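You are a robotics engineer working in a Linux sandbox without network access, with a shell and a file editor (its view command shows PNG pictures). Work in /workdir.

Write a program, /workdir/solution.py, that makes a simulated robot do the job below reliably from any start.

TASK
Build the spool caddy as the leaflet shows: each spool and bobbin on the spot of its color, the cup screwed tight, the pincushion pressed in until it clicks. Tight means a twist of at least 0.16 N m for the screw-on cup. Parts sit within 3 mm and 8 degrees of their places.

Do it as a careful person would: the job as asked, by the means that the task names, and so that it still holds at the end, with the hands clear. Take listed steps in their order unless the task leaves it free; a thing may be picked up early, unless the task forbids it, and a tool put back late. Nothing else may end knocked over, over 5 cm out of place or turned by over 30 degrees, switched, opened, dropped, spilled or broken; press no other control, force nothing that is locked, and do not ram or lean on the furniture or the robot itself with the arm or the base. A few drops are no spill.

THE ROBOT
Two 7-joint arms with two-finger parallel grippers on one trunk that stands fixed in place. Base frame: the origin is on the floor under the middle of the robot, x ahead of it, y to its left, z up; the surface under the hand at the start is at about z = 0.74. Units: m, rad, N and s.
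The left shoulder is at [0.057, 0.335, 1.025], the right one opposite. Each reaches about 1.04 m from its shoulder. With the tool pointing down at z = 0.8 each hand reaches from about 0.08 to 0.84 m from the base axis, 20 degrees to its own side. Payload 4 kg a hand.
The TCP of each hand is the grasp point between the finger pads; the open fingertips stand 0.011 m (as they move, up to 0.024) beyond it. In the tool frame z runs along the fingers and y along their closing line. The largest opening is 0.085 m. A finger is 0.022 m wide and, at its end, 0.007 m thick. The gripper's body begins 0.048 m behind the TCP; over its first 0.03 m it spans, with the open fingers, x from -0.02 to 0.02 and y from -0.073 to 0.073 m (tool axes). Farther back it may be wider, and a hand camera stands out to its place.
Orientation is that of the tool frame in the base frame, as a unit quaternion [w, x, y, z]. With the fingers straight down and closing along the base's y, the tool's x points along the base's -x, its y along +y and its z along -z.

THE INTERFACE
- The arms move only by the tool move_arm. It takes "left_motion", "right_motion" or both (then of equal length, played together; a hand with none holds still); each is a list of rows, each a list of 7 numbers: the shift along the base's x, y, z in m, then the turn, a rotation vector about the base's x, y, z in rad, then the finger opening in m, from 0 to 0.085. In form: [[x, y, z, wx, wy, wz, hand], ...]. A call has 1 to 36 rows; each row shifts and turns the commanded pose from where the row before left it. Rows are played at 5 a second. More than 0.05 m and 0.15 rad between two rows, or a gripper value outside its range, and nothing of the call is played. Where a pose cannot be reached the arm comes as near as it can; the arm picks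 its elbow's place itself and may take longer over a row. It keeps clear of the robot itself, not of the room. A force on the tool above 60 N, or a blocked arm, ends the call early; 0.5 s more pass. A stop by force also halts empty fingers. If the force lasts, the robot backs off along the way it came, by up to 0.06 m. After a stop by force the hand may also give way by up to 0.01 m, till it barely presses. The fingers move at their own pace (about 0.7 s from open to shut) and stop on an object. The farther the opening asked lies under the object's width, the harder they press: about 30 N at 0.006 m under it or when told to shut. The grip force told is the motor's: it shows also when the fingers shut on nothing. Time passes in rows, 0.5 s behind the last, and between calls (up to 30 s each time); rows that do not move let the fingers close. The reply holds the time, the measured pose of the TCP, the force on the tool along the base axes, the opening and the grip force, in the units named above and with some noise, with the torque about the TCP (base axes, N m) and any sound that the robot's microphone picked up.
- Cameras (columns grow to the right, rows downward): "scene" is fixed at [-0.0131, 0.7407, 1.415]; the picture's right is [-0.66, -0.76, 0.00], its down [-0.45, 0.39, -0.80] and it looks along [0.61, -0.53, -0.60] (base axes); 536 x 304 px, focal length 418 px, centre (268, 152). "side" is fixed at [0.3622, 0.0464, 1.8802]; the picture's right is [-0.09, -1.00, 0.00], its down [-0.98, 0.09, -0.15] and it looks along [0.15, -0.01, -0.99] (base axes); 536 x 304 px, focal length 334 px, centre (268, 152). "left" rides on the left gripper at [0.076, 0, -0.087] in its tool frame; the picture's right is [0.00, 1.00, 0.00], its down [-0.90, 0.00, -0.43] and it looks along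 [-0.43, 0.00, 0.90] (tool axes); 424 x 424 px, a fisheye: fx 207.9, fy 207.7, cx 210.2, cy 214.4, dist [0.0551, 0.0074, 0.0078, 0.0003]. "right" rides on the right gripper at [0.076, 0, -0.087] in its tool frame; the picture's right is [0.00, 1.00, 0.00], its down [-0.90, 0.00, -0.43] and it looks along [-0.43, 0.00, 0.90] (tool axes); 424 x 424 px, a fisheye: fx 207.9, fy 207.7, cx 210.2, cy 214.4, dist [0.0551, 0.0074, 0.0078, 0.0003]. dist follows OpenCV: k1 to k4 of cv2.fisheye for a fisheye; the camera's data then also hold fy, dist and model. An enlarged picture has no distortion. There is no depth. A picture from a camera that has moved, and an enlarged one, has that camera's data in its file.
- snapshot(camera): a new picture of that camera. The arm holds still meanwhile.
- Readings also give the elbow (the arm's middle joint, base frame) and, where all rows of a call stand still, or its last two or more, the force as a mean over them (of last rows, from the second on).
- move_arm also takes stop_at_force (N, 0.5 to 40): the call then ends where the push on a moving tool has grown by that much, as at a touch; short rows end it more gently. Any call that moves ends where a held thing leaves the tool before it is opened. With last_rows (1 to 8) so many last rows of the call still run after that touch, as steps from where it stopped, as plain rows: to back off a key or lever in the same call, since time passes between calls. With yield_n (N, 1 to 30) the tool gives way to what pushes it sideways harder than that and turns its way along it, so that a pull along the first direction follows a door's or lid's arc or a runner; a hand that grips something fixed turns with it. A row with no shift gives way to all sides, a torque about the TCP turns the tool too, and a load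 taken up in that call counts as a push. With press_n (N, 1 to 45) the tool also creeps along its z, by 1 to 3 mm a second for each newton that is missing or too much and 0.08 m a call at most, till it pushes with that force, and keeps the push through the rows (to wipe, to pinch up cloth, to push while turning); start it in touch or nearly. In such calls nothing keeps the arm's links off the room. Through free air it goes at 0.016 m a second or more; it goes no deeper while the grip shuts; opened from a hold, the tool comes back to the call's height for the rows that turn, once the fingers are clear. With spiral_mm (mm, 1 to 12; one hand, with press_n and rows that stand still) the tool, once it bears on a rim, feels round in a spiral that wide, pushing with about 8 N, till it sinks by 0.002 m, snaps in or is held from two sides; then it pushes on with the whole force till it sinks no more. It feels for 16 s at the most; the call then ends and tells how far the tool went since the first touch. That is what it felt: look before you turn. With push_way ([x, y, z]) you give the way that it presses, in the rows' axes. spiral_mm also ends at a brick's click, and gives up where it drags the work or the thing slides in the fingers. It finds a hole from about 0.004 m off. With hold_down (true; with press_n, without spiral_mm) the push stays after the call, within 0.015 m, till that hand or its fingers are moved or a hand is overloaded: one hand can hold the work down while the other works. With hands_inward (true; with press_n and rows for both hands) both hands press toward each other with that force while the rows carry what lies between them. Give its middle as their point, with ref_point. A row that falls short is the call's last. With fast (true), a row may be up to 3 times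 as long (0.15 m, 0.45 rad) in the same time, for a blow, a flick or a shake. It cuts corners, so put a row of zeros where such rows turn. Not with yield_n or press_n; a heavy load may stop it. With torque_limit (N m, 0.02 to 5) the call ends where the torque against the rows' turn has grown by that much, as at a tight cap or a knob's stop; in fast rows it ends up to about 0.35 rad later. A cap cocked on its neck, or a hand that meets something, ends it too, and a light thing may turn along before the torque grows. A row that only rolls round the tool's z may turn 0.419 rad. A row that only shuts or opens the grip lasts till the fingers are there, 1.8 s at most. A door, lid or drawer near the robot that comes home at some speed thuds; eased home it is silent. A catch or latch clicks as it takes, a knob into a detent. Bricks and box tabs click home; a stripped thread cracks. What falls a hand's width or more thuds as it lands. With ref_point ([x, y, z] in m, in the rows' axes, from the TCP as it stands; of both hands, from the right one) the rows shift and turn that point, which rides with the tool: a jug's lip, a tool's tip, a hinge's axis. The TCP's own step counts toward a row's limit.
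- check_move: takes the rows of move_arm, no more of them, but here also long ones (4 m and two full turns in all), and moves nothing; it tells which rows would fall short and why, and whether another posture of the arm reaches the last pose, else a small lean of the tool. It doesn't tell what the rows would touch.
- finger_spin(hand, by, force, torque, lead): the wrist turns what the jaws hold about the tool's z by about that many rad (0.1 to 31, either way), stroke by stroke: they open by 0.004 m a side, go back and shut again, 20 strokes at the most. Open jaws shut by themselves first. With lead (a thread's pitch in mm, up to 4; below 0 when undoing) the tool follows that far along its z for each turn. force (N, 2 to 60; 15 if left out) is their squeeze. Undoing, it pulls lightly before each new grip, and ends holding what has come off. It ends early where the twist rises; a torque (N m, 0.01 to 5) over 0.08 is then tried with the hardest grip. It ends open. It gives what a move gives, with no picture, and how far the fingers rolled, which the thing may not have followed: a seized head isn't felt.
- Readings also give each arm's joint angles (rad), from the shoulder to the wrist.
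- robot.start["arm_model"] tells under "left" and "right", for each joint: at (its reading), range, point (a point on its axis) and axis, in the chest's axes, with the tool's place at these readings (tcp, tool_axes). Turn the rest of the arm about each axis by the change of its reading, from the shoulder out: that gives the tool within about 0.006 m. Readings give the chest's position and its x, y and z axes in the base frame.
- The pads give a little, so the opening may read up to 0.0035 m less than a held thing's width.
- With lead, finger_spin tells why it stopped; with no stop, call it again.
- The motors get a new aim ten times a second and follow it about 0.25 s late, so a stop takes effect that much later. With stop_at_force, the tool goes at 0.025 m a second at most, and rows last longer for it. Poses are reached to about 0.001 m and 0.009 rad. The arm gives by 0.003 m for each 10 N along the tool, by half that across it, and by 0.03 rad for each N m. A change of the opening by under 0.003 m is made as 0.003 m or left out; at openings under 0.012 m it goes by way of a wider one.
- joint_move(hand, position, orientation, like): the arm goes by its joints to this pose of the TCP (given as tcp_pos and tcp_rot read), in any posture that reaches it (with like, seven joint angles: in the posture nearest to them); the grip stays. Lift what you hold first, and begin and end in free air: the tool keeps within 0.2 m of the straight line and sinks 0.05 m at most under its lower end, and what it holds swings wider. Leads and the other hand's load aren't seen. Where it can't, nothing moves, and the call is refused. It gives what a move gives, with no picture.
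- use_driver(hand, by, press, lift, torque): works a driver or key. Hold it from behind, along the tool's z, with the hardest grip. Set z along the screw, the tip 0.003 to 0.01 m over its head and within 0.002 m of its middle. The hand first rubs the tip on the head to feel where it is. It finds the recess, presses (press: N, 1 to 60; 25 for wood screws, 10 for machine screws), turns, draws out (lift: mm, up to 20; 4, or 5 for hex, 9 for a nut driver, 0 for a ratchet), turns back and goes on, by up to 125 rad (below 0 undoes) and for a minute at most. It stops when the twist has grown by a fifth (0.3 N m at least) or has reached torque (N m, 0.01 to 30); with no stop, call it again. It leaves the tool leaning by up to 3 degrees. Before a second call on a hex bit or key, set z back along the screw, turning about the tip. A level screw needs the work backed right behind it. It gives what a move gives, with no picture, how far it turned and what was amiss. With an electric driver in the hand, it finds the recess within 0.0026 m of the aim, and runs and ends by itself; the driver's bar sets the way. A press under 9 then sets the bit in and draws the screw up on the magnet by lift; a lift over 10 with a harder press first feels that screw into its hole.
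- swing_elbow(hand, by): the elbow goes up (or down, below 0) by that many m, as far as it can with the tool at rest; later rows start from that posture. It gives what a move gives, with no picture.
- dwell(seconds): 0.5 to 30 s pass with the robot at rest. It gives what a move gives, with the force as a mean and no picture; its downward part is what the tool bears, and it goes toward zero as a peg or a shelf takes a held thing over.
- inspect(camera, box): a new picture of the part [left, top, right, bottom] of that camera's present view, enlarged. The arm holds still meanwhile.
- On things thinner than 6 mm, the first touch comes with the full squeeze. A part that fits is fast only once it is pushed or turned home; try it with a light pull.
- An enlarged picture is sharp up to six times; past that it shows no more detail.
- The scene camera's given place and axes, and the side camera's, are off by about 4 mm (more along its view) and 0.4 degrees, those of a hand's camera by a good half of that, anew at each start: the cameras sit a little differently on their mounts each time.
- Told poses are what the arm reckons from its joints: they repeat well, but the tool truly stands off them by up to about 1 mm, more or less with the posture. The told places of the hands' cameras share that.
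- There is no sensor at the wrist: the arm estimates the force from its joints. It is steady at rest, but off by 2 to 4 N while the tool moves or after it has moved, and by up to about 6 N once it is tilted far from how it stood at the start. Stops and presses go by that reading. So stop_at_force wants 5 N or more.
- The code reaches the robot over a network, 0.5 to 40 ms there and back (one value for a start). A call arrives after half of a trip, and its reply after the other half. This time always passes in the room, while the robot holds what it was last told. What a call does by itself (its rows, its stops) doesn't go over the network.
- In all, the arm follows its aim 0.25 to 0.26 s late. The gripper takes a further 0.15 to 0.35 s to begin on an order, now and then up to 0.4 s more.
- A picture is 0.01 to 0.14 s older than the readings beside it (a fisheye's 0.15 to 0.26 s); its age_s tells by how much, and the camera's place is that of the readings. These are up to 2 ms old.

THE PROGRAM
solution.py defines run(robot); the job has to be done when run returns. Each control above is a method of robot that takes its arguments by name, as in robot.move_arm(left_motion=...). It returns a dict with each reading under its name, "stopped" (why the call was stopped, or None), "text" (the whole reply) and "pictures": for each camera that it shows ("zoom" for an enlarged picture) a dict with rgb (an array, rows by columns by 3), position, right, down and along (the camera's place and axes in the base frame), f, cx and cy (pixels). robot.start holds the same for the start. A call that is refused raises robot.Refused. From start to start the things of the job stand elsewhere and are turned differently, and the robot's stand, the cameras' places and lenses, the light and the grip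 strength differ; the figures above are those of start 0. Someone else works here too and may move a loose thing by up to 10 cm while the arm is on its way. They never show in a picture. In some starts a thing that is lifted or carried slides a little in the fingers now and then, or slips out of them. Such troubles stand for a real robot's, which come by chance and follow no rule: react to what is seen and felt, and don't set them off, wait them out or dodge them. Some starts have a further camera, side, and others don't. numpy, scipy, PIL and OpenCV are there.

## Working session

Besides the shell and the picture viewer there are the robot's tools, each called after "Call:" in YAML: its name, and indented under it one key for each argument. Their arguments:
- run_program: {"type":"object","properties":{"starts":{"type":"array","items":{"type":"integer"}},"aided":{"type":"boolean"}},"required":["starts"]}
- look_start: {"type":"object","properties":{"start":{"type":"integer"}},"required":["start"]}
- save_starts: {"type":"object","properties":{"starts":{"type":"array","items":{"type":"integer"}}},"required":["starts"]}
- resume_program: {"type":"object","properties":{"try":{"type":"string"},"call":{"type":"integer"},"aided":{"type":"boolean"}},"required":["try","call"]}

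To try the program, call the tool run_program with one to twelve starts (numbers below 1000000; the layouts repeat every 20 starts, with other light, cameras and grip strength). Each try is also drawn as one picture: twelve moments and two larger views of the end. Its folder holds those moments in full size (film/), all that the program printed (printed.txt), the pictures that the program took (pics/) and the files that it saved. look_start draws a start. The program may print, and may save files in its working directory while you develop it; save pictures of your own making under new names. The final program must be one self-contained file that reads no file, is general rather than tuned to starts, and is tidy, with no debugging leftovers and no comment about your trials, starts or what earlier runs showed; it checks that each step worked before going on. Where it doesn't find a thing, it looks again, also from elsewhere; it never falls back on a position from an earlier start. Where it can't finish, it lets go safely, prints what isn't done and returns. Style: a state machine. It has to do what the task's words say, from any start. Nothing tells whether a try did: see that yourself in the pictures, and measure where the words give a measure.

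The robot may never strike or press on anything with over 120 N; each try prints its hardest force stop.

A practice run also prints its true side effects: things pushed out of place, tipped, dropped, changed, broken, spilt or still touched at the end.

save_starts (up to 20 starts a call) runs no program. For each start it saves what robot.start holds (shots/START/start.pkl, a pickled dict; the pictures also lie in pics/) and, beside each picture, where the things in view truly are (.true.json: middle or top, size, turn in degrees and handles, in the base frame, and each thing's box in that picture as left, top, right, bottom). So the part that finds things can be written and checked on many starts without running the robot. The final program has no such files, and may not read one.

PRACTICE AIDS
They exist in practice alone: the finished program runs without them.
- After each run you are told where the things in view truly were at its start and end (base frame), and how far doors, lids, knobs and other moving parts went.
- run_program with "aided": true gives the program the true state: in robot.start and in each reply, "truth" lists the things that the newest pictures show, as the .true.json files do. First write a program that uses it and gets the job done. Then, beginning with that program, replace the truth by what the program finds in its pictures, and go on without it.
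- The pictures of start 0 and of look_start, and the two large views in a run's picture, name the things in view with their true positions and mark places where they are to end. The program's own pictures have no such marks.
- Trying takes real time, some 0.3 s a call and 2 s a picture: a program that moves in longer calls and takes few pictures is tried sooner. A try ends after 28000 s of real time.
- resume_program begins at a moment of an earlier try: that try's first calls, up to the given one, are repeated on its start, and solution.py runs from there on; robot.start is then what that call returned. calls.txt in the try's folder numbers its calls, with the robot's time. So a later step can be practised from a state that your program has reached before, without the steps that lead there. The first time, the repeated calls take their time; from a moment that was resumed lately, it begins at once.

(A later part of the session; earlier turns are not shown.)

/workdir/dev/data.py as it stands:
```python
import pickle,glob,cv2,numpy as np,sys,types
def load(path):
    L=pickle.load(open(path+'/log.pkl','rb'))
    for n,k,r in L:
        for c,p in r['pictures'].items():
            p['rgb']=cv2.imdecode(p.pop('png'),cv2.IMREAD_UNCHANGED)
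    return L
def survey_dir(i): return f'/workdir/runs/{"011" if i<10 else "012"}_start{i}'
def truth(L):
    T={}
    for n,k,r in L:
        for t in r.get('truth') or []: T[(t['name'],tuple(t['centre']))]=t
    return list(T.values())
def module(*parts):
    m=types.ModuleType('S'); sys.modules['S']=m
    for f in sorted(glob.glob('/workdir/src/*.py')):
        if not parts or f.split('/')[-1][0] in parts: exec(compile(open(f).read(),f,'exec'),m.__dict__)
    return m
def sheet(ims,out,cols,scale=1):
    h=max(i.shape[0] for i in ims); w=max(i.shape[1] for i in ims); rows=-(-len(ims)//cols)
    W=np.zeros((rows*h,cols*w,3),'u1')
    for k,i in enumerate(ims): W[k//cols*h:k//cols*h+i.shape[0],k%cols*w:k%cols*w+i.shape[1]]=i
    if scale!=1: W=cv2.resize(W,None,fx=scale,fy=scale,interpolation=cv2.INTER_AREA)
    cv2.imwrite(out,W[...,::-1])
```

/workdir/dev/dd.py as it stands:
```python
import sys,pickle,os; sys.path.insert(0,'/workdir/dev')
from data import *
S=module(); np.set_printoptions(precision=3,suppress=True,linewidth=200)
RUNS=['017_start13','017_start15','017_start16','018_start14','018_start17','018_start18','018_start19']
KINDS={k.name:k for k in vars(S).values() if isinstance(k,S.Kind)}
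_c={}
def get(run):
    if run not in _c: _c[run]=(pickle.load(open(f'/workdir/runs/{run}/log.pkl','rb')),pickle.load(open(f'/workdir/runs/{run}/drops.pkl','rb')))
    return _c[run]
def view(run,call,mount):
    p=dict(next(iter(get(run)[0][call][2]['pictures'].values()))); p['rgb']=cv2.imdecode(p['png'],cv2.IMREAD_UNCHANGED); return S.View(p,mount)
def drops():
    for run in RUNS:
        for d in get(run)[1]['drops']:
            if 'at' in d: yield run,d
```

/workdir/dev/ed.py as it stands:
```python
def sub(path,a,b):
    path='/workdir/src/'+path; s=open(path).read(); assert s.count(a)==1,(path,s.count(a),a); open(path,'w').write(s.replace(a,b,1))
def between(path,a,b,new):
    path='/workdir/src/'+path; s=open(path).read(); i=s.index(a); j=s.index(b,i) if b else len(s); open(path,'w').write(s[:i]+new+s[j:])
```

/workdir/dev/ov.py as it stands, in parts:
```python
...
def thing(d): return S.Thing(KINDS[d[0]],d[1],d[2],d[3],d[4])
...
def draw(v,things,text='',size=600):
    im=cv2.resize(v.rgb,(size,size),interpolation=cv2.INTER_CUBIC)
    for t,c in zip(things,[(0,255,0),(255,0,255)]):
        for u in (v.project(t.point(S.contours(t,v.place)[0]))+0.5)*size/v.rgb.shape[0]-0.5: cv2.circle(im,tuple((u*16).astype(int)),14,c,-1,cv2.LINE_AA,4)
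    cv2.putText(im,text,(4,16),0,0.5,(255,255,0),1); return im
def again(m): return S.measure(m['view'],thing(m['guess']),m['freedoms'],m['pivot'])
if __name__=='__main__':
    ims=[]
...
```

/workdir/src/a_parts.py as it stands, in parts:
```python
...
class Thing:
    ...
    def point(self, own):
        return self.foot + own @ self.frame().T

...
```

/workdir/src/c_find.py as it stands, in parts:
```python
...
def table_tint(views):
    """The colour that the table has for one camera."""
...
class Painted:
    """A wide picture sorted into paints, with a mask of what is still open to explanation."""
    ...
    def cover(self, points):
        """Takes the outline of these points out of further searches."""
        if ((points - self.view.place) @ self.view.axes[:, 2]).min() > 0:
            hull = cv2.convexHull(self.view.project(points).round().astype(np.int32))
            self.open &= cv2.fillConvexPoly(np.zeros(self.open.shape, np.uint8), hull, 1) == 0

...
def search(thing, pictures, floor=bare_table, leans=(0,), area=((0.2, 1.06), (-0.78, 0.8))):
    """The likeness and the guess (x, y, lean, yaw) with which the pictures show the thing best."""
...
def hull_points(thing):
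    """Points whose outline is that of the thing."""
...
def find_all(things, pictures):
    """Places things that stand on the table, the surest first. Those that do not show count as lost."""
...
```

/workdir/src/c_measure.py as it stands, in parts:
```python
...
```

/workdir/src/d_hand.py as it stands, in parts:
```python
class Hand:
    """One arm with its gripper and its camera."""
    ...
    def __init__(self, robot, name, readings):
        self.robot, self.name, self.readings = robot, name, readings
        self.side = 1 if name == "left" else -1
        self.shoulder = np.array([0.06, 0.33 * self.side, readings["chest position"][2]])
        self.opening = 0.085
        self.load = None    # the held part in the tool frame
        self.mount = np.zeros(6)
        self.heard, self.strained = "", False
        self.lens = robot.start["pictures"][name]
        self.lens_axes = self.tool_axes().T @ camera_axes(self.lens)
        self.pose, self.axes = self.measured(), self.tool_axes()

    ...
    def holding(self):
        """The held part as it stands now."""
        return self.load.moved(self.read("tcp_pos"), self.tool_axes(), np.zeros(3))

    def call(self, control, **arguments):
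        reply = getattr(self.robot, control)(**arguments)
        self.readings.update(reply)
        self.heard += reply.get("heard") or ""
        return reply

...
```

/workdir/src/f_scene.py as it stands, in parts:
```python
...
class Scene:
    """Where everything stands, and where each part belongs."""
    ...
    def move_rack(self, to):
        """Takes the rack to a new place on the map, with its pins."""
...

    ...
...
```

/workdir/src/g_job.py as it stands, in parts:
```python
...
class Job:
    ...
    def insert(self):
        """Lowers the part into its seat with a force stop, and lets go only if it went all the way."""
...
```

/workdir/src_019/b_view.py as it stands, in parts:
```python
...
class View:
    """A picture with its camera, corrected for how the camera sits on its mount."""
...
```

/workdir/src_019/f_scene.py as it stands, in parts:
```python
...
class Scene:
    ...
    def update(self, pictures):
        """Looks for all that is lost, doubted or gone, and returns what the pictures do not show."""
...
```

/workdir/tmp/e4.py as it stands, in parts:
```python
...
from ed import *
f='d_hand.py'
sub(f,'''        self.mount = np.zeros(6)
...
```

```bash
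        yaw = self.rack.yaw + wrap(2 * (to.yaw - self.rack.yaw)) / 2
        self.rack.take_place_of(replace(to, yaw=yaw))
        for pin in self.pins_in_rack():
            pin.take_place_of(self.slot(pin))

    def pins_in_rack(self):
        return [pin for pin in self.pins if pin in self.racked]

    def slot(self, pin):
        """The pin as it stands in the rack."""
        own = np.array([(self.pins.index(pin) - 2) * RACK_PITCH, 0, (RACK.height - PIN.entry) * MM])
        return replace(pin, foot=self.rack.point(own), axis=UP, sunk=PIN.entry * MM)

    def found(self, thing, at):
        """Enters a lost thing where it was found."""
        if thing is self.base:
            self.move_base(at)
        elif thing is self.rack:
            self.move_rack(at)
        else:
            thing.take_place_of(at)
        thing.lost = False
        for seat in self.seats(thing) if thing in self.parts else []:
            if thing.upright and np.linalg.norm(thing.foot - seat.foot) < (4 + thing.kind.proud) * MM:
                self.assign(thing, seat)
                self.set_fitted(thing, True)

    def homes(self, thing):
        """The seats and slots into which a lost part may have dropped."""
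        if thing not in self.parts or thing.foot is None:
            return []
        homes = [replace(seat, foot=seat.foot + thing.kind.proud * MM * UP, yaw=thing.yaw) for seat in self.seats(thing)]
        if thing.kind is PIN and self.rack.foot is not None:
            homes.append(self.slot(thing))
        return [home for home in homes if np.linalg.norm((home.foot - thing.foot)[:2]) < 25 * MM]

    def floor(self, places):
        """The height of what a thing would lie on at each place."""
        plates = np.vstack([[0, 0, 9, TABLE]] + [posts(thing) for thing in (self.base, self.rack, self.deck)
                                                 if not (thing.lost or thing.held)])
        plates = plates[plates[:, 2] > 25 * MM]
        return ((np.linalg.norm(places[:, None] - plates[:, :2], axis=-1) < plates[:, 2]) * plates[:, 3]).max(1)

    def cover_all_but(self, sought, picture):
        """Covers what the map accounts for, but leaves open the tops on which a small part may lie."""
        for thing in self.standing():
            if thing.lost or thing.held or (thing.fitted and sought is self.base):
                continue
            if thing.kind not in (BASE, DECK, RACK) or sought.kind not in (PIN, SPOOL, BOBBIN):
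                picture.cover(hull_points(thing))
            elif thing.kind is not RACK and sought.kind is not PIN:
                middle, radius = spots(thing.kind)[COLOURS.index(sought.colour)]
                picture.cover(thing.point(ring(radius + MM, 0, 12, middle)))

''')
between(f,'        self.slots = {','    def standing','''        self.racked = set(self.pins)

''')
sub(f,'''        for pin in self.pins_in_rack():
            pin.take_place_of(self.slot(pin))

    def pins_in_rack(self):
        return [pin for pin in self.pins if pin in self.racked]
''','''        for pin in self.racked:
            pin.take_place_of(self.slot(pin))
''')
between(f,'    def on_table','    def seat','''    def on_table(self):
        """The things that stand on the table by themselves, as far as the map knows."""
        return [thing for thing in self.standing() if thing.upright and abs(thing.foot[2] - TABLE) < 3 * MM
                and not (thing.held or thing.lost)]

''')
between(f,'    def free_place',None,'''    def free_places(self):
        """A few clear patches of table that both hands reach."""
        places = grid(np.arange(0.42, 0.71, 0.035), np.arange(-0.28, 0.29, 0.035), [TABLE])
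        obstacles = self.obstacles()
        room = (np.linalg.norm(places[:, None, :2] - obstacles[:, :2], axis=-1) - obstacles[:, 2]).min(1)
        merits = np.minimum(room, 0.1) - 0.1 * np.linalg.norm(places[:, :2] - [0.55, 0], axis=1)
        chosen = []
        for i in np.argsort(-merits):
            if len(chosen) < 4 and all(np.linalg.norm(places[i] - place) > 0.06 for place in chosen):
                chosen.append(places[i])
        return chosen


''')
E
python3 tmp/e4.py && cat > src/g_job.py <<'E'
# ---------------------------------------------------------------- the job

PARK = np.array([0.42, 0.45, 1.08, 0.0, 0.25])
LOOKOUTS = ([PARK, (0.52, 0.1, 1.08, 0, 0.3), (0.72, 0.38, 1.08, 0, 0.3)],
            [(0.38, 0.2, 1.05, 1.2, 0), (0.66, 0.08, 1.08, -0.6, 0.35), (0.58, 0.5, 1.05, 0.9, 0.1)])
X, Y = np.eye(3)[:2]
TOUCH, HARDEST_PUSH = 8, 52     # N
TIGHT, TWIST_STOP = 0.2, 0.3    # N m
SEEN, WELL_SEEN = 0.3, 0.5      # shares of a thing's edges
PATIENCE = 10                   # setbacks with one thing, after which it is given up


class State(Enum):
    SURVEY = auto()
    CALIBRATE = auto()
    CHOOSE = auto()
    SEEK = auto()
    APPROACH = auto()
    GRIP = auto()
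    AIM = auto()
    INSERT = auto()
    SET_DOWN = auto()
    CHECK = auto()
    TURN_DECK = auto()
    SCREW = auto()
    PRESS = auto()
    RECOVER = auto()
    FINISH = auto()
    DONE = auto()


class Job:
    """The state machine: each state is a method that returns the next state."""

    def __init__(self, robot):
        readings = dict(robot.start)
        self.robot, self.scene = robot, Scene()
        self.hands = [Hand(robot, name, readings) for name in ("left", "right")]
        self.hand, self.part, self.sought = self.hands[0], None, None
        self.pick = self.put = self.mouth = None
        self.tints, self.parked, self.calibrated = {}, {}, False
        self.done, self.setbacks, self.alarms, self.misses = set(), Counter(), Counter(), 0

    def run(self):
        state = State.SURVEY
        while state is not State.DONE:
            try:
                state = getattr(self, state.name.lower())()
            except (Trouble, self.robot.Refused) as trouble:
                print(f"{state.name.lower()} ({self.part or 'table'}): {trouble}")
                self.setbacks[self.part] += 1
                state = State.RECOVER if self.setbacks[self.part] < 2 * PATIENCE else State.DONE
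        undone = [str(part) for part in self.scene.parts if part not in self.done]
        print("Not done: " + ", ".join(undone) if undone else "The caddy is built.")

    # ------------------------------------------------------------ moves

    def obstacles(self, margin=0.0):
        return self.scene.obstacles(margin=margin)

    def rise(self):
        """Straight up, gently at first, until the hand is free to travel."""
        hand = self.hand
        top = above(hand.pose, hand.balls(), self.obstacles())
        hand.go(*[at_height(top, hand.pose[2] + gain * MM) for gain in (4, 10, 20, 35)], hand.within_reach(top))

    def travel(self, goal, opening=None, margin=MAY_BE_MOVED):
        hand = self.hand
        if opening is not None:
            hand.opening = opening
        way = crossing(hand, goal, self.obstacles(margin))
        lengths = np.linalg.norm(np.diff(way, axis=0) / [0.04, 0.04, 0.04, 0.13, 0.13], axis=1).cumsum()
        rows = [way[min(np.searchsorted(lengths, length), len(way) - 1)] for length in np.arange(1, lengths[-1])]
        first, last = ([corner] * 2 if np.abs(corner - end).max() > 5 * MM else []
                       for corner, end in ((way[0], hand.pose), (way[-1], goal)))
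        hand.go(*first, *rows, *last, goal, rest=2)

    def use(self, hand):
        """Changes hands, with the other one out of the way."""
        if hand is not self.hand:
            self.park()
            self.hand = hand

    def park(self):
        hand = self.hand
        place = PARK * [1, hand.side, 1, 1, 1]
        if np.abs(hand.pose - place).max() > 0.02:
            self.travel(place, None if hand.load else 0.085)
            hand.raise_elbow()
        self.parked.setdefault(hand, hand.posture())

    def lower(self, pose):
        """Straight down on to a part with open fingers."""
        if self.hand.move(pose, stop_at_force=TOUCH):
            raise Trouble("the fingers met something on their way down")

    def shut(self, kind):
        self.hand.move(self.hand.pose, opening=0, rest=0)
        if not self.hand.grips(kind):
            raise Trouble(f"the fingers did not close on the {kind.name}")

    def let_go(self):
        """Opens the hand, and enters its load on the map where it is."""
        hand, part = self.hand, self.part
        part.take_place_of(hand.holding())
        part.held, hand.load = False, None
        hand.move(hand.pose, opening=open_to(part.kind), rest=0)

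    def swing(self, part, heading, sink=0.0, **options):
        """Turns the hand about the rod to a heading."""
        hand = self.hand
        count = math.ceil(abs(heading - hand.pose[3]) / 0.135) + 2
        poses = grip_poses(part, np.linspace(hand.pose[3], heading, count), self.put[4])
        poses[:, 2] -= np.linspace(0, sink, count)
        return hand.move(*poses[1:], **options)

    def take_hold(self, part):
        """Lowers the open hand round a part on the rod. Returns the headings through which it can turn."""
        hand, poses = plan_strokes(self.hands, part, self.scene.obstacles(part))
        self.use(hand)
        self.put = poses[len(poses) // 2]
        self.look_at(part, self.put, open_to(part.kind))
        found = self.locate(part, 1, 3 if part.kind is CUP else 0.4).thing
        part.foot = at_height(part.foot, max(found.foot[2], self.scene.seat(part).foot[2]))
        self.scene.shift_base(found.foot - part.foot)
        self.put = grip_poses(part, *self.put[3:])
        self.travel(above(self.put, hand.balls(), self.obstacles()), margin=0)
        self.lower(self.put)
        return max(poses[0, 3], self.put[3] - 2.2), min(poses[-1, 3], self.put[3] + 2.2)

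    # ------------------------------------------------------------ looks

    def wide_look(self):
        """A wide picture, sorted into paints."""
        hand = self.hand
        picture = Painted(hand.look(), self.tints[hand])
        if hand.load:
            picture.cover(hull_points(hand.holding()))
        return picture

    def lookouts(self, poses):
        """Takes each hand in turn through these poses, as they are given for the left one."""
        for hand in sorted(self.hands, key=lambda hand: hand is not self.hand):
            self.use(hand)
            for pose in poses:
                self.travel(np.array(pose) * [1, hand.side, 1, hand.side, 1], None if hand.load else 0.085)
                yield hand

    def look_down(self, place, distance, sides=(0,)):
        """Takes the hand that is better placed for it to look at a place from each of these sides."""
        plans = {hand: [plan_look(hand, place, distance, side, self.obstacles()) for side in sides]
                 for hand in self.hands}
        hand = min(plans, key=lambda hand: np.mean([cost for cost, _ in plans[hand]]) + 0.3 * (hand is not self.hand))
        self.use(hand)
        for _, pose in plans[hand]:
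            self.travel(pose, None if hand.load else 0.085)
            yield hand

    def look_at(self, thing, pose, opening=None, margin=MAY_BE_MOVED):
        """Takes the hand over a pose, to where it sees the thing that it is going for."""
        if opening is not None:
            self.hand.opening = opening
        self.travel(viewpoint(self.hand, pose, thing, self.obstacles()), margin=margin)

    def all_in_place(self):
        """Whether a wide picture shows the things near the hand where the map has them. The others are lost."""
        picture = self.wide_look()
        gone = [thing for thing in self.scene.on_table() if thing.kind is not LEAFLET and self.alarms[thing] < 2
                and np.linalg.norm((thing.foot - self.hand.pose[:3])[:2]) < 0.25 and is_gone(thing, [picture])]
        for thing in gone:
            print(f"The {thing} is no longer where it was.")
            thing.lost = True
        self.alarms.update(gone)
        return not gone

    def zoom_on(self, thing, margin):
        points = hull_points(thing)
        return self.hand.zoom(np.concatenate([points + margin * way for way in (X, Y, -X, -Y)]))

    def locate(self, thing, doubt, height_doubt=0.4, needed=SEEN):
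        """Measures a thing that is expected within about 2.5 times the doubt (mm) of its place."""
        found = measure_standing(self.zoom_on(thing, 2 * doubt * MM), thing, doubt, height_doubt)
        if found.quality < needed:
            raise Trouble(f"the {thing} does not show where it was expected")
        return found

    @contextmanager
    def or_lost(self, thing):
        """Has the thing looked for again if what is tried goes wrong."""
        try:
            yield
        except Trouble:
            thing.lost = True
            self.scene.racked.discard(thing)
            raise

    def measure_load(self):
        """Measures how the part sits between the fingers. If it does not show, it is taken to sit as before."""
        hand = self.hand
        held, at, axes = hand.holding(), hand.read("tcp_pos"), hand.tool_axes()
        points = hull_points(held)
        view = hand.zoom(np.concatenate([points + 5 * MM * held.axis, points - 12 * MM * held.axis]))
        found = measure_held(view, held, at + 0.018 * axes[:, 2], axes[:, 1])
        if found.quality > SEEN:
            hand.load = in_tool_frame(found.thing, at, axes)

    def examine(self, thing, stances):
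        """Looks closely whether a lost thing lies in one of these ways, and enters it on the map if it does."""
        at = stances[0]
        if thing.kind not in (LEAFLET, RACK):
            next(self.look_down(at.point(at.kind.middle * UP), 0.07 + at.kind.radius * MM))
            view = self.zoom_on(at, (12 + at.kind.height / 4) * MM)
            best = max((measure_standing(view, stance, 3, 0.4, 0.1) for stance in stances), key=lambda m: m.quality)
            if best.quality < WELL_SEEN:
                return False
            at = best.thing
        self.scene.found(thing, at)
        return True

    # ------------------------------------------------------------ states

    def survey(self):
        """Maps the table with both hand cameras, and looks from further places for what is missing."""
        scene, views = self.scene, {hand: [] for hand in self.hands}
        things = [thing for thing in scene.things if thing.kind is not PIN]
        for hand in self.hands:
            self.use(hand)
            self.park()
        for poses in LOOKOUTS:
            for hand in self.lookouts(poses):
                views[hand].append(hand.look())
            self.tints = {hand: table_tint(views[hand]) for hand in self.hands}
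            find_all(things, [Painted(view, self.tints[hand]) for hand in self.hands for view in views[hand]])
            if not any(thing.lost for thing in things):
                break
        if scene.base.lost:
            raise Trouble("the base is nowhere to be seen")
        if not scene.rack.lost:
            scene.move_rack(scene.rack)
        return State.CALIBRATE

    def calibrate(self):
        """Finds how each camera sits on its hand, by looking at the base with the hand turned three ways."""
        base = self.scene.base
        for hand in sorted(self.hands, key=lambda hand: hand is not self.hand):
            self.use(hand)
            bearing, distance = hand.bearing(base.foot), np.linalg.norm((base.foot - hand.shoulder)[:2])
            x, y, _ = hand.shoulder + np.clip(distance, 0.42, 0.6) * level(bearing)
            measurements = []
            for height, heading, tilt in ((1.04, -1.6, 0), (0.97, 0, 0.4 * ramp(distance, 0.62, 0.8)), (1.04, 1.6, 0)):
                self.travel(np.array([x, y, height, bearing + heading, tilt]))
                measurements.append(self.locate(base, 4, 2))
            hand.mount, found = camera_mount(measurements)
            self.scene.move_base(found)
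        self.calibrated = True
        return State.CHOOSE

    def choose(self):
        """Has what is lost looked for; else takes up the next part in the leaflet's order and plans its grip."""
        scene = self.scene
        self.sought = next((thing for thing in scene.things if thing.lost and self.setbacks[thing] < PATIENCE), None)
        if self.sought:
            return State.SEEK
        for hand in self.hands:
            if hand.load:
                self.use(hand)
                return State.AIM
        step = next((step for step in scene.steps if not self.done.issuperset(step)), [])
        for part in sorted(step, key=lambda part: (not part.fitted, part.upright)):
            if part in self.done or part.foot is None or self.setbacks[part] >= PATIENCE or scene.base.lost:
                continue
            plan = plan_transfer(self.hands, part, scene.seats(part), scene.obstacles(part))
            if plan:
                self.part, self.pick, self.put, self.misses = part, plan.pick, plan.pick, 0
                part.take_place_of(plan.stance)
                scene.assign(part, plan.goal)
                self.use(plan.hand)
                return State.CHECK if part.fitted else State.APPROACH
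        return State.FINISH

    def seek(self):
        """Looks for a lost thing: in the seat that it was over, round where it was, and all over the table."""
        thing, scene = self.sought, self.scene
        kind = thing.kind
        scene.set_fitted(thing, False)
        if any(self.examine(thing, [home]) for home in scene.homes(thing)):
            return State.CHOOSE
        rounds = [self.lookouts(poses) for poses in LOOKOUTS]
        if thing.foot is not None:
            rounds.insert(0, self.look_down(at_height(thing.foot, TABLE), 0.22, (-1.4, 0, 1.4)))
        floor = scene.floor if kind.bulk or kind is DECK else bare_table
        for stops in rounds:
            pictures = [self.wide_look() for _ in stops]
            for picture in pictures:
                scene.cover_all_but(thing, picture)
            for _ in range(3):
                score, guess = search(thing, pictures, floor, (0, np.pi / 2) if kind.rests else (0,))
                if score < FAINTLY_LIKE:
                    break
                stances = ways_to_lie(thing, guess, floor)
                if self.examine(thing, stances):
                    return State.CHOOSE
                for picture in pictures:
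                    picture.cover(hull_points(stances[0]))
        print(f"The {thing} is nowhere to be seen.")
        self.setbacks[thing] += PATIENCE / 2
        return State.CHOOSE

    def approach(self):
        """Measures the part from just over it."""
        part, scene = self.part, self.scene
        self.look_at(part, self.pick, open_to(part.kind))
        if not self.all_in_place():
            return State.CHOOSE
        with self.or_lost(scene.rack if part in scene.racked and not self.setbacks[part] % 2 else part):
            found = self.locate(part, 4, needed=WELL_SEEN).thing
        if part.upright:
            part.foot, part.yaw = at_height(found.point(part.kind.tips_at * MM * UP), part.foot[2]), found.yaw
        else:
            self.pick[3] += wrap(heading_of(found.axis) - heading_of(part.axis)) * (part.axis[2] > -0.9)
            part.take_place_of(replace(found, foot=found.foot + (part.bottom - found.bottom) * UP))
        return State.GRIP

    def grip(self):
        hand, part = self.hand, self.part
        pose = grip_poses(part, *self.pick[3:])
        self.travel(above(pose, hand.balls(), self.obstacles()), margin=0)
        with self.or_lost(self.scene.rack if part in self.scene.racked else part):
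            self.lower(pose)
            self.shut(part.kind)
        load = in_tool_frame(part, hand.read("tcp_pos"), hand.tool_axes())
        hand.load = replace(load, foot=load.foot * [1, 0, 1], axis=unit(load.axis * [1, 0, 1]), sunk=0.0)
        part.held = True
        self.scene.racked.discard(part)
        self.rise()
        return State.AIM

    def aim(self):
        """Carries the part over its seat, and measures both the part and the seat."""
        hand, part, scene = self.hand, self.part, self.scene
        self.put = plan_put(hand, scene.seat(part), self.obstacles())
        if self.put is None or self.misses > 4 or self.setbacks[part] >= PATIENCE or scene.base.lost:
            return State.SET_DOWN
        mark = scene.landmark(part)
        self.look_at(mark, self.put, margin=0 if self.misses else MAY_BE_MOVED)
        if not hand.grips(part.kind):
            raise Trouble("it has left the fingers")
        if not self.all_in_place():
            return State.CHOOSE
        self.measure_load()
        with self.or_lost(scene.base):
            found = self.locate(mark, 0.8 if mark.kind is PIN else 2).thing
        if mark is scene.deck:
            scene.deck.foot, scene.deck.yaw = at_height(found.foot, mark.foot[2]), found.yaw
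        elif mark.kind is not PIN:
            scene.shift_base(found.foot - mark.foot)
        self.mouth = scene.seat(part).foot + part.kind.entry * MM * UP
        if mark.kind is PIN:
            self.mouth[:2] = found.point(PIN.height * MM * UP)[:2]
        return State.INSERT

    def insert(self):
        """Lowers the part into its seat with a force stop, and lets go only if it went all the way."""
        hand, part, kind = self.hand, self.part, self.part.kind
        seat = self.scene.seat(part)
        rest = seat.foot + kind.proud * MM * UP
        mouth = self.mouth + (self.misses > 1) * MM * level(2.4 * self.misses)
        depth = mouth[2] - rest[2]

        def pose(foot):
            return put_poses(hand.load, foot, self.put[3])

        def is_down():
            return hand.holding().foot[2] - rest[2] < min(6 * MM, max(0.45 * depth, 2.5 * MM))

        over = pose(mouth + TRAVEL_GAP * UP)
        self.travel(at_height(over, max(over[2], clear_height(over, hand.balls(), self.obstacles()))), margin=0)
        hand.heard = ""
        if not hand.move(pose(mouth + 4 * MM * UP), stop_at_force=TOUCH):
            error = (mouth - hand.holding().foot) * [1, 1, 0]
            way = mouth + 2 * MM * UP, mouth - depth / 4 * UP, rest - 3 * MM * UP
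            hand.move(*[pose(foot + error) for foot in way], step=4 * MM, stop_at_force=TOUCH)
        if hand.grips(kind) and not is_down() and self.misses % 2 and kind not in (PIN, SPOOL):
            hand.move(hand.pose, press_n=10, spiral_mm=4, push_way=[0, 0, -1])
        if not hand.grips(kind):
            raise Trouble("it has left the fingers")
        if not is_down():
            self.rise()
            self.misses += 1
            return State.AIM
        self.let_go()
        part.take_place_of(replace(seat, foot=rest, yaw=part.yaw))
        self.scene.set_fitted(part, True)
        self.rise()
        return State.CHECK

    def set_down(self):
        """Puts the held part on a clear patch of the table, to be taken afresh."""
        hand, part = self.hand, self.part
        pose = plan_set_down(hand, self.scene.free_places(), self.obstacles())
        self.travel(above(pose, hand.balls(), self.obstacles()))
        if not self.all_in_place():
            return State.CHOOSE
        hand.move(pose, stop_at_force=TOUCH)
        self.let_go()
        part.lost = True
        self.setbacks[part] += 1
        self.rise()
        return State.CHOOSE

    def check(self):
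        """Looks whether the part stays in its seat."""
        part = self.part
        self.look_at(part, grip_poses(part, *self.put[3:]), margin=0)
        with self.or_lost(part):
            found = self.locate(part, 1, 3 if part.kind is CUP else 1.5).thing
            if np.linalg.norm((found.foot - part.foot)[:2]) > 3 * MM or found.foot[2] - part.foot[2] > 3 * MM:
                raise Trouble("it does not sit in its place")
        if part.kind is DECK:
            part.yaw = found.yaw
            if abs(wrap(part.yaw - self.scene.seat(part).yaw)) > 0.04:
                return State.TURN_DECK
        if part.kind in (CUP, CUSHION):
            return State.SCREW if part.kind is CUP else State.PRESS
        self.done.add(part)
        return State.CHOOSE

    def turn_deck(self):
        """Turns the deck by its hub until its colours lie as in the leaflet."""
        deck = self.part
        low, high = self.take_hold(deck)
        hand = self.hand
        angle = np.clip(wrap(self.scene.seat(deck).yaw - deck.yaw), low - high, high - low)
        self.swing(deck, (low + high - angle) / 2)
        self.shut(DECK)
        self.swing(deck, (low + high + angle) / 2)
        hand.move(hand.pose, opening=open_to(DECK), rest=0)
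        deck.yaw += angle
        self.put = hand.pose
        self.rise()
        self.setbacks[deck] += 1
        return State.CHECK if self.setbacks[deck] < PATIENCE else State.FINISH

    def screw(self):
        """Screws the cup down, stroke by stroke, until it bears the twist twice in a row."""
        cup, seat = self.part, self.scene.seat(self.part)
        low, high = self.take_hold(cup)
        hand, lead = self.hand, THREAD_PITCH / (2 * np.pi)
        turned, proofs = 0.0, 0
        while proofs < 2:
            if turned * lead > 2 * CUP.proud * MM:
                raise Trouble("it does not come tight")
            if hand.pose[3] < low + 0.6 or not turned:
                self.swing(cup, high)
            self.shut(CUP)
            start = hand.pose[3]
            if proofs or self.swing(cup, low, (start - low) * lead, torque_limit=TWIST_STOP):
                self.swing(cup, hand.pose[3] - 0.05)
            twist = hand.read("wrist_torque")[2]
            hand.move(hand.pose, opening=open_to(CUP), rest=0)
            proofs = proofs + 1 if twist - hand.read("wrist_torque")[2] > TIGHT else 0
            turned += start - hand.pose[3]
            cup.foot = at_height(cup.foot, max(cup.foot[2] - (start - hand.pose[3]) * lead, seat.foot[2]))
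        self.put = hand.pose
        self.rise()
        self.look_at(cup, self.put, margin=0)
        cup.foot = at_height(cup.foot, self.locate(cup, 0.5, 3).thing.foot[2])
        if cup.foot[2] - seat.foot[2] > 2 * MM:
            raise Trouble("it binds before it is down")
        cup.foot = self.scene.seat(cup).foot
        self.done.add(cup)
        return State.CHOOSE

    def press(self):
        """Presses on the pincushion with the shut fingertips, harder and harder until it clicks."""
        hand, cushion = self.hand, self.part
        pose = np.array([0, 0, 0, *self.put[3:]])
        x, _, z = frames(pose).T
        pose[:3] = cushion.point(CUSHION.height * MM * UP) - fingertip(0) * z + np.clip(60 * pose[4], -8, 8) * MM * x
        self.travel(at_height(pose, pose[2] + 0.03), opening=0, margin=0)
        idle = hand.read("contact_force")[2]
        hand.move(at_height(pose, pose[2] - 4 * MM), stop_at_force=TOUCH)
        for _ in range(25):
            if "snap" in hand.heard or hand.read("contact_force")[2] - idle > HARDEST_PUSH:
                break
            hand.move(at_height(hand.pose, hand.pose[2] - 2.5 * MM))
        hand.move(at_height(pose, pose[2] + 0.01), step=0.01)
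        self.rise()
        if "snap" not in hand.heard:
            raise Trouble("no click was heard")
        cushion.foot = self.scene.seat(cushion).foot
        self.done.add(cushion)
        return State.CHOOSE

    def recover(self):
        """Gets the hand clear, with the part if it still holds it."""
        hand, part = self.hand, self.part
        hand.move(hand.pose)
        if hand.load and (not hand.grips(part.kind) or self.setbacks[part] > 1.5 * PATIENCE):
            self.let_go()
            part.lost = True
        if not hand.load and part and hand.opening < open_to(part.kind):
            hand.move(hand.pose, opening=open_to(part.kind), rest=0)
        if clear_height(hand.pose, hand.balls(), self.obstacles()) > hand.pose[2]:
            self.rise()
        if hand.strained and hand in self.parked:
            hand.unwind(self.parked[hand])
        if self.calibrated:
            return State.CHOOSE
        return State.SURVEY if self.setbacks[None] < 3 else State.FINISH

    def finish(self):
        self.park()
        return State.DONE


def run(robot):
    Job(robot).run()
E
python3 - <<'E'
import sys; sys.path.insert(0,'dev')
from ed import *
sub('a_head.py','from dataclasses','from contextlib import contextmanager\nfrom dataclasses')
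sub('c_find.py','LIKE_ENOUGH = 0.33','LIKE_ENOUGH, FAINTLY_LIKE = 0.33, 0.15')
sub('c_find.py','def hull_points','''def ways_to_lie(thing, guess, floor):
    """The thing as the guess has it, and in all other ways in which it may lie there."""
    kind = thing.kind
    guesses = [guess]
    for lean in (0, *kind.rests) if kind.rests else ():
        count = 1 if lean in (0, np.pi) else 8 if kind in TWO_ENDED else 16
        guesses += [(*guess[:2], lean, guess[3] + i * np.pi / 8) for i in range(count)]
    return [supposed(thing, guess, floor) for guess in guesses]


def hull_points''')
between('c_measure.py','def measure(','def camera_mount','''def shift(way, size):
    return np.concatenate([size * MM * np.asarray(way, float), np.zeros(3)])


def spin(axis, size):
    return np.concatenate([np.zeros(3), size * np.asarray(axis, float)])


def measure_standing(view, thing, doubt, height_doubt, turn_doubt=0.04):
    """Measures a thing that stands or lies within about 2.5 times the doubts (mm, rad) of its place."""
    kind, pivot = thing.kind, thing.point(thing.kind.middle * UP)
    freedoms = [shift(X, doubt), shift(Y, doubt), shift(UP, height_doubt)]
    if kind in (BASE, DECK):
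        freedoms.append(spin(UP, 0.015 * doubt))
    elif thing.sunk and kind is PIN:
        pivot = thing.foot + thing.sunk / 2 * UP
        freedoms += [spin(X, 0.04), spin(Y, 0.04)]
    elif not thing.upright:
        freedoms.append(spin(UP, turn_doubt))
        if kind not in TWO_ENDED:
            freedoms.append(spin(level(heading_of(thing.axis) + np.pi / 2), 0.06))
    return Fit(view, thing, freedoms, pivot).best()


def measure_held(view, thing, pads, closing):
    """Measures a thing between the pads: first as if it had slid a little, then as if it had slid far."""
    pivot = thing.foot + thing.axis * dot(pads - thing.foot, thing.axis)
    for scale in (1, 2.5):
        freedoms = [shift(thing.axis, 4 * scale), shift(np.cross(closing, thing.axis), scale), shift(closing, 0.7),
                    spin(UP if thing.kind is DECK else closing, 0.035 * scale)]
        found = Fit(view, thing, freedoms, pivot).best()
        if found.quality > WELL_SEEN:
            break
    return found


''')
sub('c_measure.py','''def contours(''','''SEEN, WELL_SEEN = 0.3, 0.5      # shares of a thing's edges that are found


def contours(''')
sub('g_job.py','''SEEN, WELL_SEEN = 0.3, 0.5      # shares of a thing's edges
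''','')
sub('g_job.py','X, Y = np.eye(3)[:2]\n','')
sub('a_head.py','UP = np.array([0.0, 0.0, 1.0])','X, Y, UP = np.eye(3)')
sub('c_measure.py','''freedoms, pivot=None):
        self.view, self.thing, self.freedoms = view, thing, np.array(freedoms)
        self.pivot = thing.foot if pivot is None else pivot
''','''freedoms, pivot):
        self.view, self.thing, self.freedoms, self.pivot = view, thing, np.array(freedoms), pivot
''')
sub('f_scene.py','''    def move_rack(''','''    def shift_base(self, by):
        self.move_base(replace(self.base, foot=self.base.foot + by))

    def move_rack(''')
E
./build.sh && wc -l solution.py
```

```text
1807 solution.py
```

```bash
cd /workdir && python3 - <<'E'
import sys; sys.path.insert(0,'dev')
from ed import *
sub('d_hand.py','''        self.heard, self.strained = "", False
''','''        self.strained = False   # it did not get where it was sent
''')
sub('d_hand.py','''        self.readings.update(reply)
        self.heard += reply.get("heard") or ""
''','''        self.readings.update(reply, heard=self.readings["heard"] + (reply.get("heard") or ""))
''')
sub('g_job.py','''        readings = dict(robot.start)
''','''        self.readings = {**robot.start, "heard": ""}
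''')
sub('g_job.py','Hand(robot, name, readings)','Hand(robot, name, self.readings)')
sub('g_job.py','''        hand.heard = ""
''','''        self.readings["heard"] = ""
''')
sub('g_job.py','if "snap" in hand.heard or','if self.clicked() or')
sub('g_job.py','if "snap" not in hand.heard:','if not self.clicked():')
sub('g_job.py','''    # ------------------------------------------------------------ looks
''','''    def clicked(self):
        """Whether the last part that was put in has been heard to snap in, and not to pop out since."""
        return self.readings["heard"].rfind("snap") > self.readings["heard"].rfind("pop")

    # ------------------------------------------------------------ looks
''')
E
cat tmp/t1.py tmp/t2.py; grep -n -B12 "pop" runs/016_start8/log.txt | sed -E 's/ q\[[^]]*\]//' | cut -c1-170; nproc
```

```text
import sys,pickle; sys.path.insert(0,'/workdir/dev')
from data import *
for run in ('015_start0','015_start2'):
    L=pickle.load(open('runs/'+run+'/log.pkl','rb'))
    seen={}
    for i,(n,k,r) in enumerate(L):
        for t in r.get('truth') or []:
            key=(t['name'],tuple(t['centre']))
            if key not in seen:
                seen[key]=1
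                if t['centre'][2]>0.79 or not any(s in t['name'] for s in('spool','bobbin')) : 
                    if 'pin' not in t['name'] or 'cushion' in t['name']: print(run,i,{a:b for a,b in t.items() if a!='box'})
import sys; sys.path.insert(0,'/workdir/dev')
from ov import *
for i in (0,1,4,6,7,8,9,10,11,12):
    L=pickle.load(open(f'runs/016_start{i}/log.pkl','rb')); M=pickle.load(open(f'runs/016_start{i}/meas.pkl','rb'))
    for m in [m for m in M if m['guess'][0]=='pincushion'][:3]:
        out=[]
        for j in range(m['call']-2,m['call']+5):
            for t in L[j][2].get('truth') or []:
                if 'cushion' in t['name']: out.append((j,t['centre'],t['tilt'],t['size'][2]))
        f=thing(m['found']); print(i,m['call'],m['state'],(f.point(np.array([0,0,0.019]))*1000).round(1),f.axis[:2]*57,out[:1],out[-1:])
2
```

```bash
cd /workdir && grep -l "pop" runs/*/log.txt; grep -h -B9 "pop" runs/*/log.txt | sed -E 's/ q\[[^]]*\]//' | cut -c1-170
cat > dev/t_survey.py <<'E'
import sys,time,pickle; sys.path.insert(0,'/workdir/dev')
from data import *
S=module(); np.set_printoptions(precision=3,suppress=True,linewidth=200)
for i in map(int,sys.argv[1:]):
    L=load(survey_dir(i)); M={(k,c):(f,y) for k,c,f,y in pickle.load(open(f'/workdir/tmp/map{i}.pkl','rb'))}
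    V={h:[S.View(r['pictures'][h],np.zeros(6)) for n,k,r in L if n=='snapshot' and k['camera']==h][:3] for h in ('left','right')}
    P=[S.Painted(v,S.table_tint(V[h])) for h in V for v in V[h]]; sc=S.Scene(); things=[t for t in sc.things if t.kind is not S.PIN]; t0=time.time()
    S.find_all(things,P)
    e={str(t):(9 if t.lost else np.linalg.norm(t.foot-M[t.kind.name,t.colour][0])) for t in things}
    print(i,len(P),'%.1fs'%(time.time()-t0),'max %.4f'%max(e.values()),[k for k in e if e[k]>0.005],flush=True)
E
python3 dev/t_survey.py 0 1 2 3 4 5 6 7 8 9 > tmp/o1 & python3 dev/t_survey.py 10 11 12 13 14 15 16 17 18 19 > tmp/o2; wait; cat tmp/o1 tmp/o2
```

```text
runs/016_start1/log.txt
  #567 snapshot {'camera': 'right'}
  #568 move_arm r n=10  t=1070.4 p[0.4203, -0.4499, 1.0793] F[1.5, -0.4, 0.7] Tz0.12 op0.085 g0.0  
  #569 move_arm l n=19  t=1074.8 p[0.3802, 0.2009, 1.0506] F[-1.0, 0.6, -15.6] Tz0.01 op0.0515 g26.3  
  #570 snapshot {'camera': 'left'}
  #571 move_arm l n=23  t=1080.7 p[0.6598, 0.0814, 1.0801] F[-0.3, 0.7, -15.2] Tz-0.03 op0.0515 g26.0  
  #572 snapshot {'camera': 'left'}
  #573 move_arm l n=18  t=1085.7 p[0.5797, 0.4994, 1.0495] F[-1.5, -0.2, -15.5] Tz0.06 op0.0515 g25.4  
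  #574 snapshot {'camera': 'left'}
  #575 move_arm l n=14  t=1089.3 p[0.4197, 0.4491, 1.0803] F[-0.7, -0.6, -14.5] Tz0.09 op0.0515 g25.7  
  #576 swing_elbow l n=0 {'by': 0.05659992730138219} t=1091.2 p[0.4196, 0.4506, 1.0842] F[-0.9, 0.3, -1.7] Tz0.0 op0.0515 g25.8  pop, thud
0 6 9.2s max 0.0036 []
1 6 8.7s max 0.0031 []
2 6 8.6s max 0.0022 []
3 6 8.9s max 0.0028 []
4 6 9.4s max 0.0016 []
5 6 9.1s max 0.0030 []
6 6 8.7s max 0.0025 []
7 6 8.9s max 0.0036 []
8 6 9.2s max 0.0024 []
9 6 8.4s max 0.0041 []
10 6 9.4s max 0.0029 []
11 6 8.9s max 0.0039 []
12 6 8.7s max 0.0027 []
13 6 8.7s max 0.0015 []
14 6 8.5s max 0.0026 []
15 6 8.6s max 0.0021 []
16 6 8.9s max 0.0024 []
17 6 8.6s max 0.0022 []
18 6 8.3s max 0.0028 []
19 6 8.2s max 0.0035 []
```

```bash
cd /workdir && python3 - <<'E'
import sys; sys.path.insert(0,'dev')
from ed import *
sub('g_job.py','return hand.holding().foot[2] - rest[2] < min','return self.clicked() or hand.holding().foot[2] - rest[2] < min')
E
cat > dev/t_seek.py <<'E'
import sys,time; sys.path.insert(0,'/workdir/dev')
from dd import *
from ov import draw
import ov; ov.S=S
def scene_of(run):
    sc=S.Scene(); i=int(run.split('start')[1]); M={(k,c):(f,y) for k,c,f,y in pickle.load(open(f'/workdir/tmp/map{i}.pkl','rb'))}
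    for t,(k,c,f,y) in zip(sc.things,get(run)[1]['map']):
        if f is None and k!='pin': f,y=M[k,c]
        t.foot,t.yaw=f,y
    sc.move_rack(sc.rack); return sc
if __name__=='__main__':
  ims=[]
  for n,(run,d) in enumerate(drops()):
    if n%2!=int(sys.argv[1]): continue
    sc=scene_of(run); D=get(run)[1]
    for e in D['drops']:
        if 'part' in e:
            t=next(t for t in sc.parts if (t.kind.name,t.colour)==e['part']); t.lost=True
            if e is d: break
            if 'at' in e: sc.things.append(S.Thing(S.replace(S.SPOOL,radius=t.kind.height/2+3,height=30),foot=e['at']-[0,0,0.01]))
    P=[S.Painted(view(run,c,d['mount']),D['tints'][d['hand']]) for c in d['calls'][:1]]
    for p in P: sc.cover_all_but(t,p)
    t0=time.time(); out=[]
    for k in range(3):
        score,g=S.search(t,P,sc.floor,(0,np.pi/2)); st=S.ways_to_lie(t,g,sc.floor); err=np.linalg.norm(g[:2]-d['at'][:2])
        out.append('%.2f/%.0fmm/%.0f'%(score,err*1e3,g[2]))
        if k==0 or err<0.015 and not ok: ok=err<0.015; keep=st
        for p in P: p.cover(S.hull_points(st[0]))
        if score<0.15: break
    t1=time.time(); txt=''
    if ok and len(d['calls'])>2:
        v=view(run,d['calls'][2],d['mount']); ms=[S.measure_standing(v,s,3,0.4,0.1) for s in keep]; b=max(ms,key=lambda m:m.quality)
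        other=max([m.quality for m in ms if abs(m.thing.axis@b.thing.axis)<0.9])
        txt=f"q{b.quality:.2f} (other {other:.2f}) lean {b.thing.lean:.1f}/{d['truth']['tilt']} err {(b.thing.point(t.kind.height/2e3*S.UP)-d['at'])*1e3}"
        ims.append(draw(v,[b.thing],f"{run} q{b.quality:.2f}",320))
    print(run,*d['part'],out,'%.1f+%.1fs'%(t1-t0,time.time()-t1),txt,flush=True)
  sheet(ims,f'/workdir/tmp/s{sys.argv[1]}.png',6)
E
python3 dev/t_seek.py 0 > tmp/o1 2>&1 & python3 dev/t_seek.py 1 > tmp/o2 2>&1; wait; cat tmp/o1 tmp/o2 | sort -k2,2
```

```text
017_start13 bobbin green ['0.92/3mm/2', '0.70/1mm/2', '0.29/451mm/2'] 0.4+1.8s q0.95 (other 0.56) lean 0.0/0 err [ 0.07 -0.18 -0.09]
017_start15 bobbin purple ['0.93/4mm/2', '0.78/12mm/2', '0.73/17mm/2'] 0.4+1.8s q0.81 (other 0.49) lean 0.0/0 err [ 0.66 -1.49  0.16]
017_start15 bobbin yellow ['0.93/2mm/2', '0.71/292mm/2', '0.82/288mm/2'] 0.5+2.1s q0.88 (other 0.45) lean 0.0/0 err [ 1.12 -1.06 -0.02]
017_start16 bobbin green ['0.93/3mm/2', '0.72/5mm/2', '0.52/2mm/2'] 0.4+2.2s q0.92 (other 0.50) lean 0.0/0 err [ 0.56 -0.21 -0.2 ]
018_start14 bobbin green ['0.93/1mm/0', '0.01/12mm/2'] 0.3+1.9s q0.93 (other 0.46) lean 0.0/180 err [ 0.49  0.05 -0.53]
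018_start14 bobbin purple ['0.93/2mm/0', '0.64/445mm/0', '0.43/395mm/2'] 0.6+1.7s q0.94 (other 0.50) lean 0.0/0 err [ 1.26  0.82 -0.44]
018_start14 bobbin yellow ['0.64/236mm/2', '0.57/326mm/2', '0.47/212mm/2'] 0.6+0.0s 
018_start17 bobbin green ['0.91/1mm/2', '0.81/56mm/2', '0.62/434mm/2'] 0.4+2.2s q0.94 (other 0.43) lean 1.6/90 err [ 0.22 -0.55  0.11]
018_start17 bobbin yellow ['0.88/200mm/2', '0.84/5mm/2', '0.66/196mm/2'] 0.5+1.9s q0.78 (other 0.61) lean 1.6/90 err [ 1.12 -0.06  0.12]
018_start18 bobbin green ['0.93/3mm/0', '0.57/308mm/2', '0.18/513mm/2'] 0.4+1.7s q0.91 (other 0.46) lean 0.0/180 err [1.71 0.32 0.23]
018_start18 bobbin purple ['0.93/2mm/2', '0.81/3mm/2', '0.68/296mm/2'] 0.5+0.0s 
018_start19 bobbin green ['0.92/0mm/0', '0.27/471mm/2', '0.02/411mm/2'] 0.4+1.5s q0.92 (other 0.52) lean 0.0/0 err [ 0.21  0.12 -0.06]
018_start19 bobbin purple ['0.93/1mm/0', '0.34/557mm/0', '0.40/542mm/2'] 0.5+1.9s q0.90 (other 0.53) lean 0.0/0 err [-0.03  0.44 -0.25]
018_start19 bobbin yellow ['0.93/2mm/2', '0.82/2mm/2', '0.63/247mm/2'] 0.4+1.5s q0.90 (other 0.53) lean 0.0/0 err [ 0.2   0.68 -0.2 ]
017_start15 column walnut ['0.92/1mm/2', '0.42/219mm/2', '0.45/180mm/2'] 0.5+2.5s q0.83 (other 0.38) lean 1.6/90 err [ 0.77 -0.42 -0.3 ]
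017_start13 pin purple ['0.86/42mm/2', '0.84/1mm/2', '0.37/465mm/2'] 1.4+1.9s q0.77 (other 0.65) lean 1.6/90 err [ 0.68  0.22 -0.29]
017_start15 pin purple ['0.86/1mm/2', '0.77/301mm/2', '0.52/299mm/2'] 1.7+2.2s q0.77 (other 0.60) lean 1.6/90 err [ 0.99 -1.14 -0.08]
017_start15 pin red ['0.86/25mm/0', '0.72/5mm/0', '0.64/588mm/2'] 1.4+1.8s q0.83 (other 0.60) lean 1.6/90 err [ 0.4  -1.29 -0.24]
017_start16 pin purple ['0.83/38mm/2', '0.82/0mm/2', '0.58/570mm/2'] 1.4+1.9s q0.83 (other 0.61) lean 1.6/90 err [ 0.5  -0.07 -0.18]
018_start14 pin purple ['0.89/2mm/2', '0.47/5mm/0', '0.45/213mm/2'] 1.3+1.7s q0.80 (other 0.43) lean 1.6/90 err [ 0.43  0.44 -0.12]
018_start17 pin purple ['0.86/3mm/2', '0.80/179mm/2', '0.49/454mm/2'] 1.6+2.0s q0.79 (other 0.42) lean 1.6/90 err [ 0.98 -1.29 -0.32]
018_start18 pin purple ['0.91/3mm/2', '0.54/477mm/2', '0.50/31mm/0'] 1.7+2.0s q0.88 (other 0.52) lean 1.6/90 err [ 1.71 -1.2  -0.24]
018_start18 pin red ['0.63/410mm/2', '0.61/23mm/0', '0.60/377mm/2'] 1.2+0.0s 
018_start19 pin purple ['0.92/1mm/2', '0.48/297mm/2', '0.45/285mm/2'] 1.4+1.5s q0.86 (other 0.67) lean 1.6/90 err [-0.09 -0.39 -0.14]
018_start19 pin red ['0.85/1mm/2', '0.78/457mm/2', '0.52/365mm/0'] 1.2+1.7s q0.68 (other 0.63) lean 1.6/90 err [-0.34 -0.73 -0.21]
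017_start13 spool blue ['0.93/1mm/0', '0.21/8mm/2', '0.20/11mm/0'] 0.4+2.5s q0.96 (other 0.41) lean 1.6/90 err [ 1.21  0.58 -0.71]
017_start16 spool red ['0.93/3mm/0', '0.44/247mm/2', '0.19/231mm/2'] 0.5+2.7s q0.96 (other 0.34) lean 1.6/90 err [ 0.21 -1.22 -0.73]
017_start16 spool yellow ['0.93/4mm/2', '0.25/432mm/0', '0.22/17mm/0'] 0.5+2.7s q0.86 (other 0.35) lean 1.6/90 err [-0.27 -0.08 -0.9 ]
018_start14 spool blue ['0.86/2mm/0', '0.16/13mm/0', '0.01/443mm/2'] 0.5+0.0s 
018_start14 spool red ['0.61/2mm/0', '0.29/122mm/2', '0.17/187mm/2'] 0.6+2.2s q0.96 (other 0.22) lean 0.0/180 err [ 0.25  0.15 -0.04]
018_start14 spool yellow ['0.93/0mm/2', '0.17/356mm/0', '0.14/456mm/2'] 0.4+2.3s q0.88 (other 0.28) lean 1.6/90 err [-0.27  0.44 -1.  ]
018_start17 spool blue ['0.93/3mm/0', '0.41/10mm/0', '0.13/279mm/2'] 0.6+2.1s q0.93 (other 0.46) lean 1.6/90 err [ 0.38 -1.03 -0.41]
018_start17 spool red ['0.87/2mm/0', '0.21/178mm/2', '0.16/179mm/0'] 0.5+2.4s q1.00 (other 0.31) lean 0.0/0 err [ 0.78 -0.68  0.07]
018_start18 spool blue ['0.93/3mm/0', '0.41/7mm/2', '0.29/10mm/0'] 0.4+2.4s q0.94 (other 0.37) lean 1.6/90 err [1.9  0.7  0.24]
018_start18 spool red ['0.86/3mm/0', '0.33/9mm/0', '0.29/115mm/0'] 0.7+2.4s q0.96 (other 0.38) lean 1.6/90 err [-0.2   1.   -0.83]
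018_start19 spool yellow ['0.93/1mm/2', '0.16/294mm/2', '0.25/313mm/2'] 0.5+0.0s 
```

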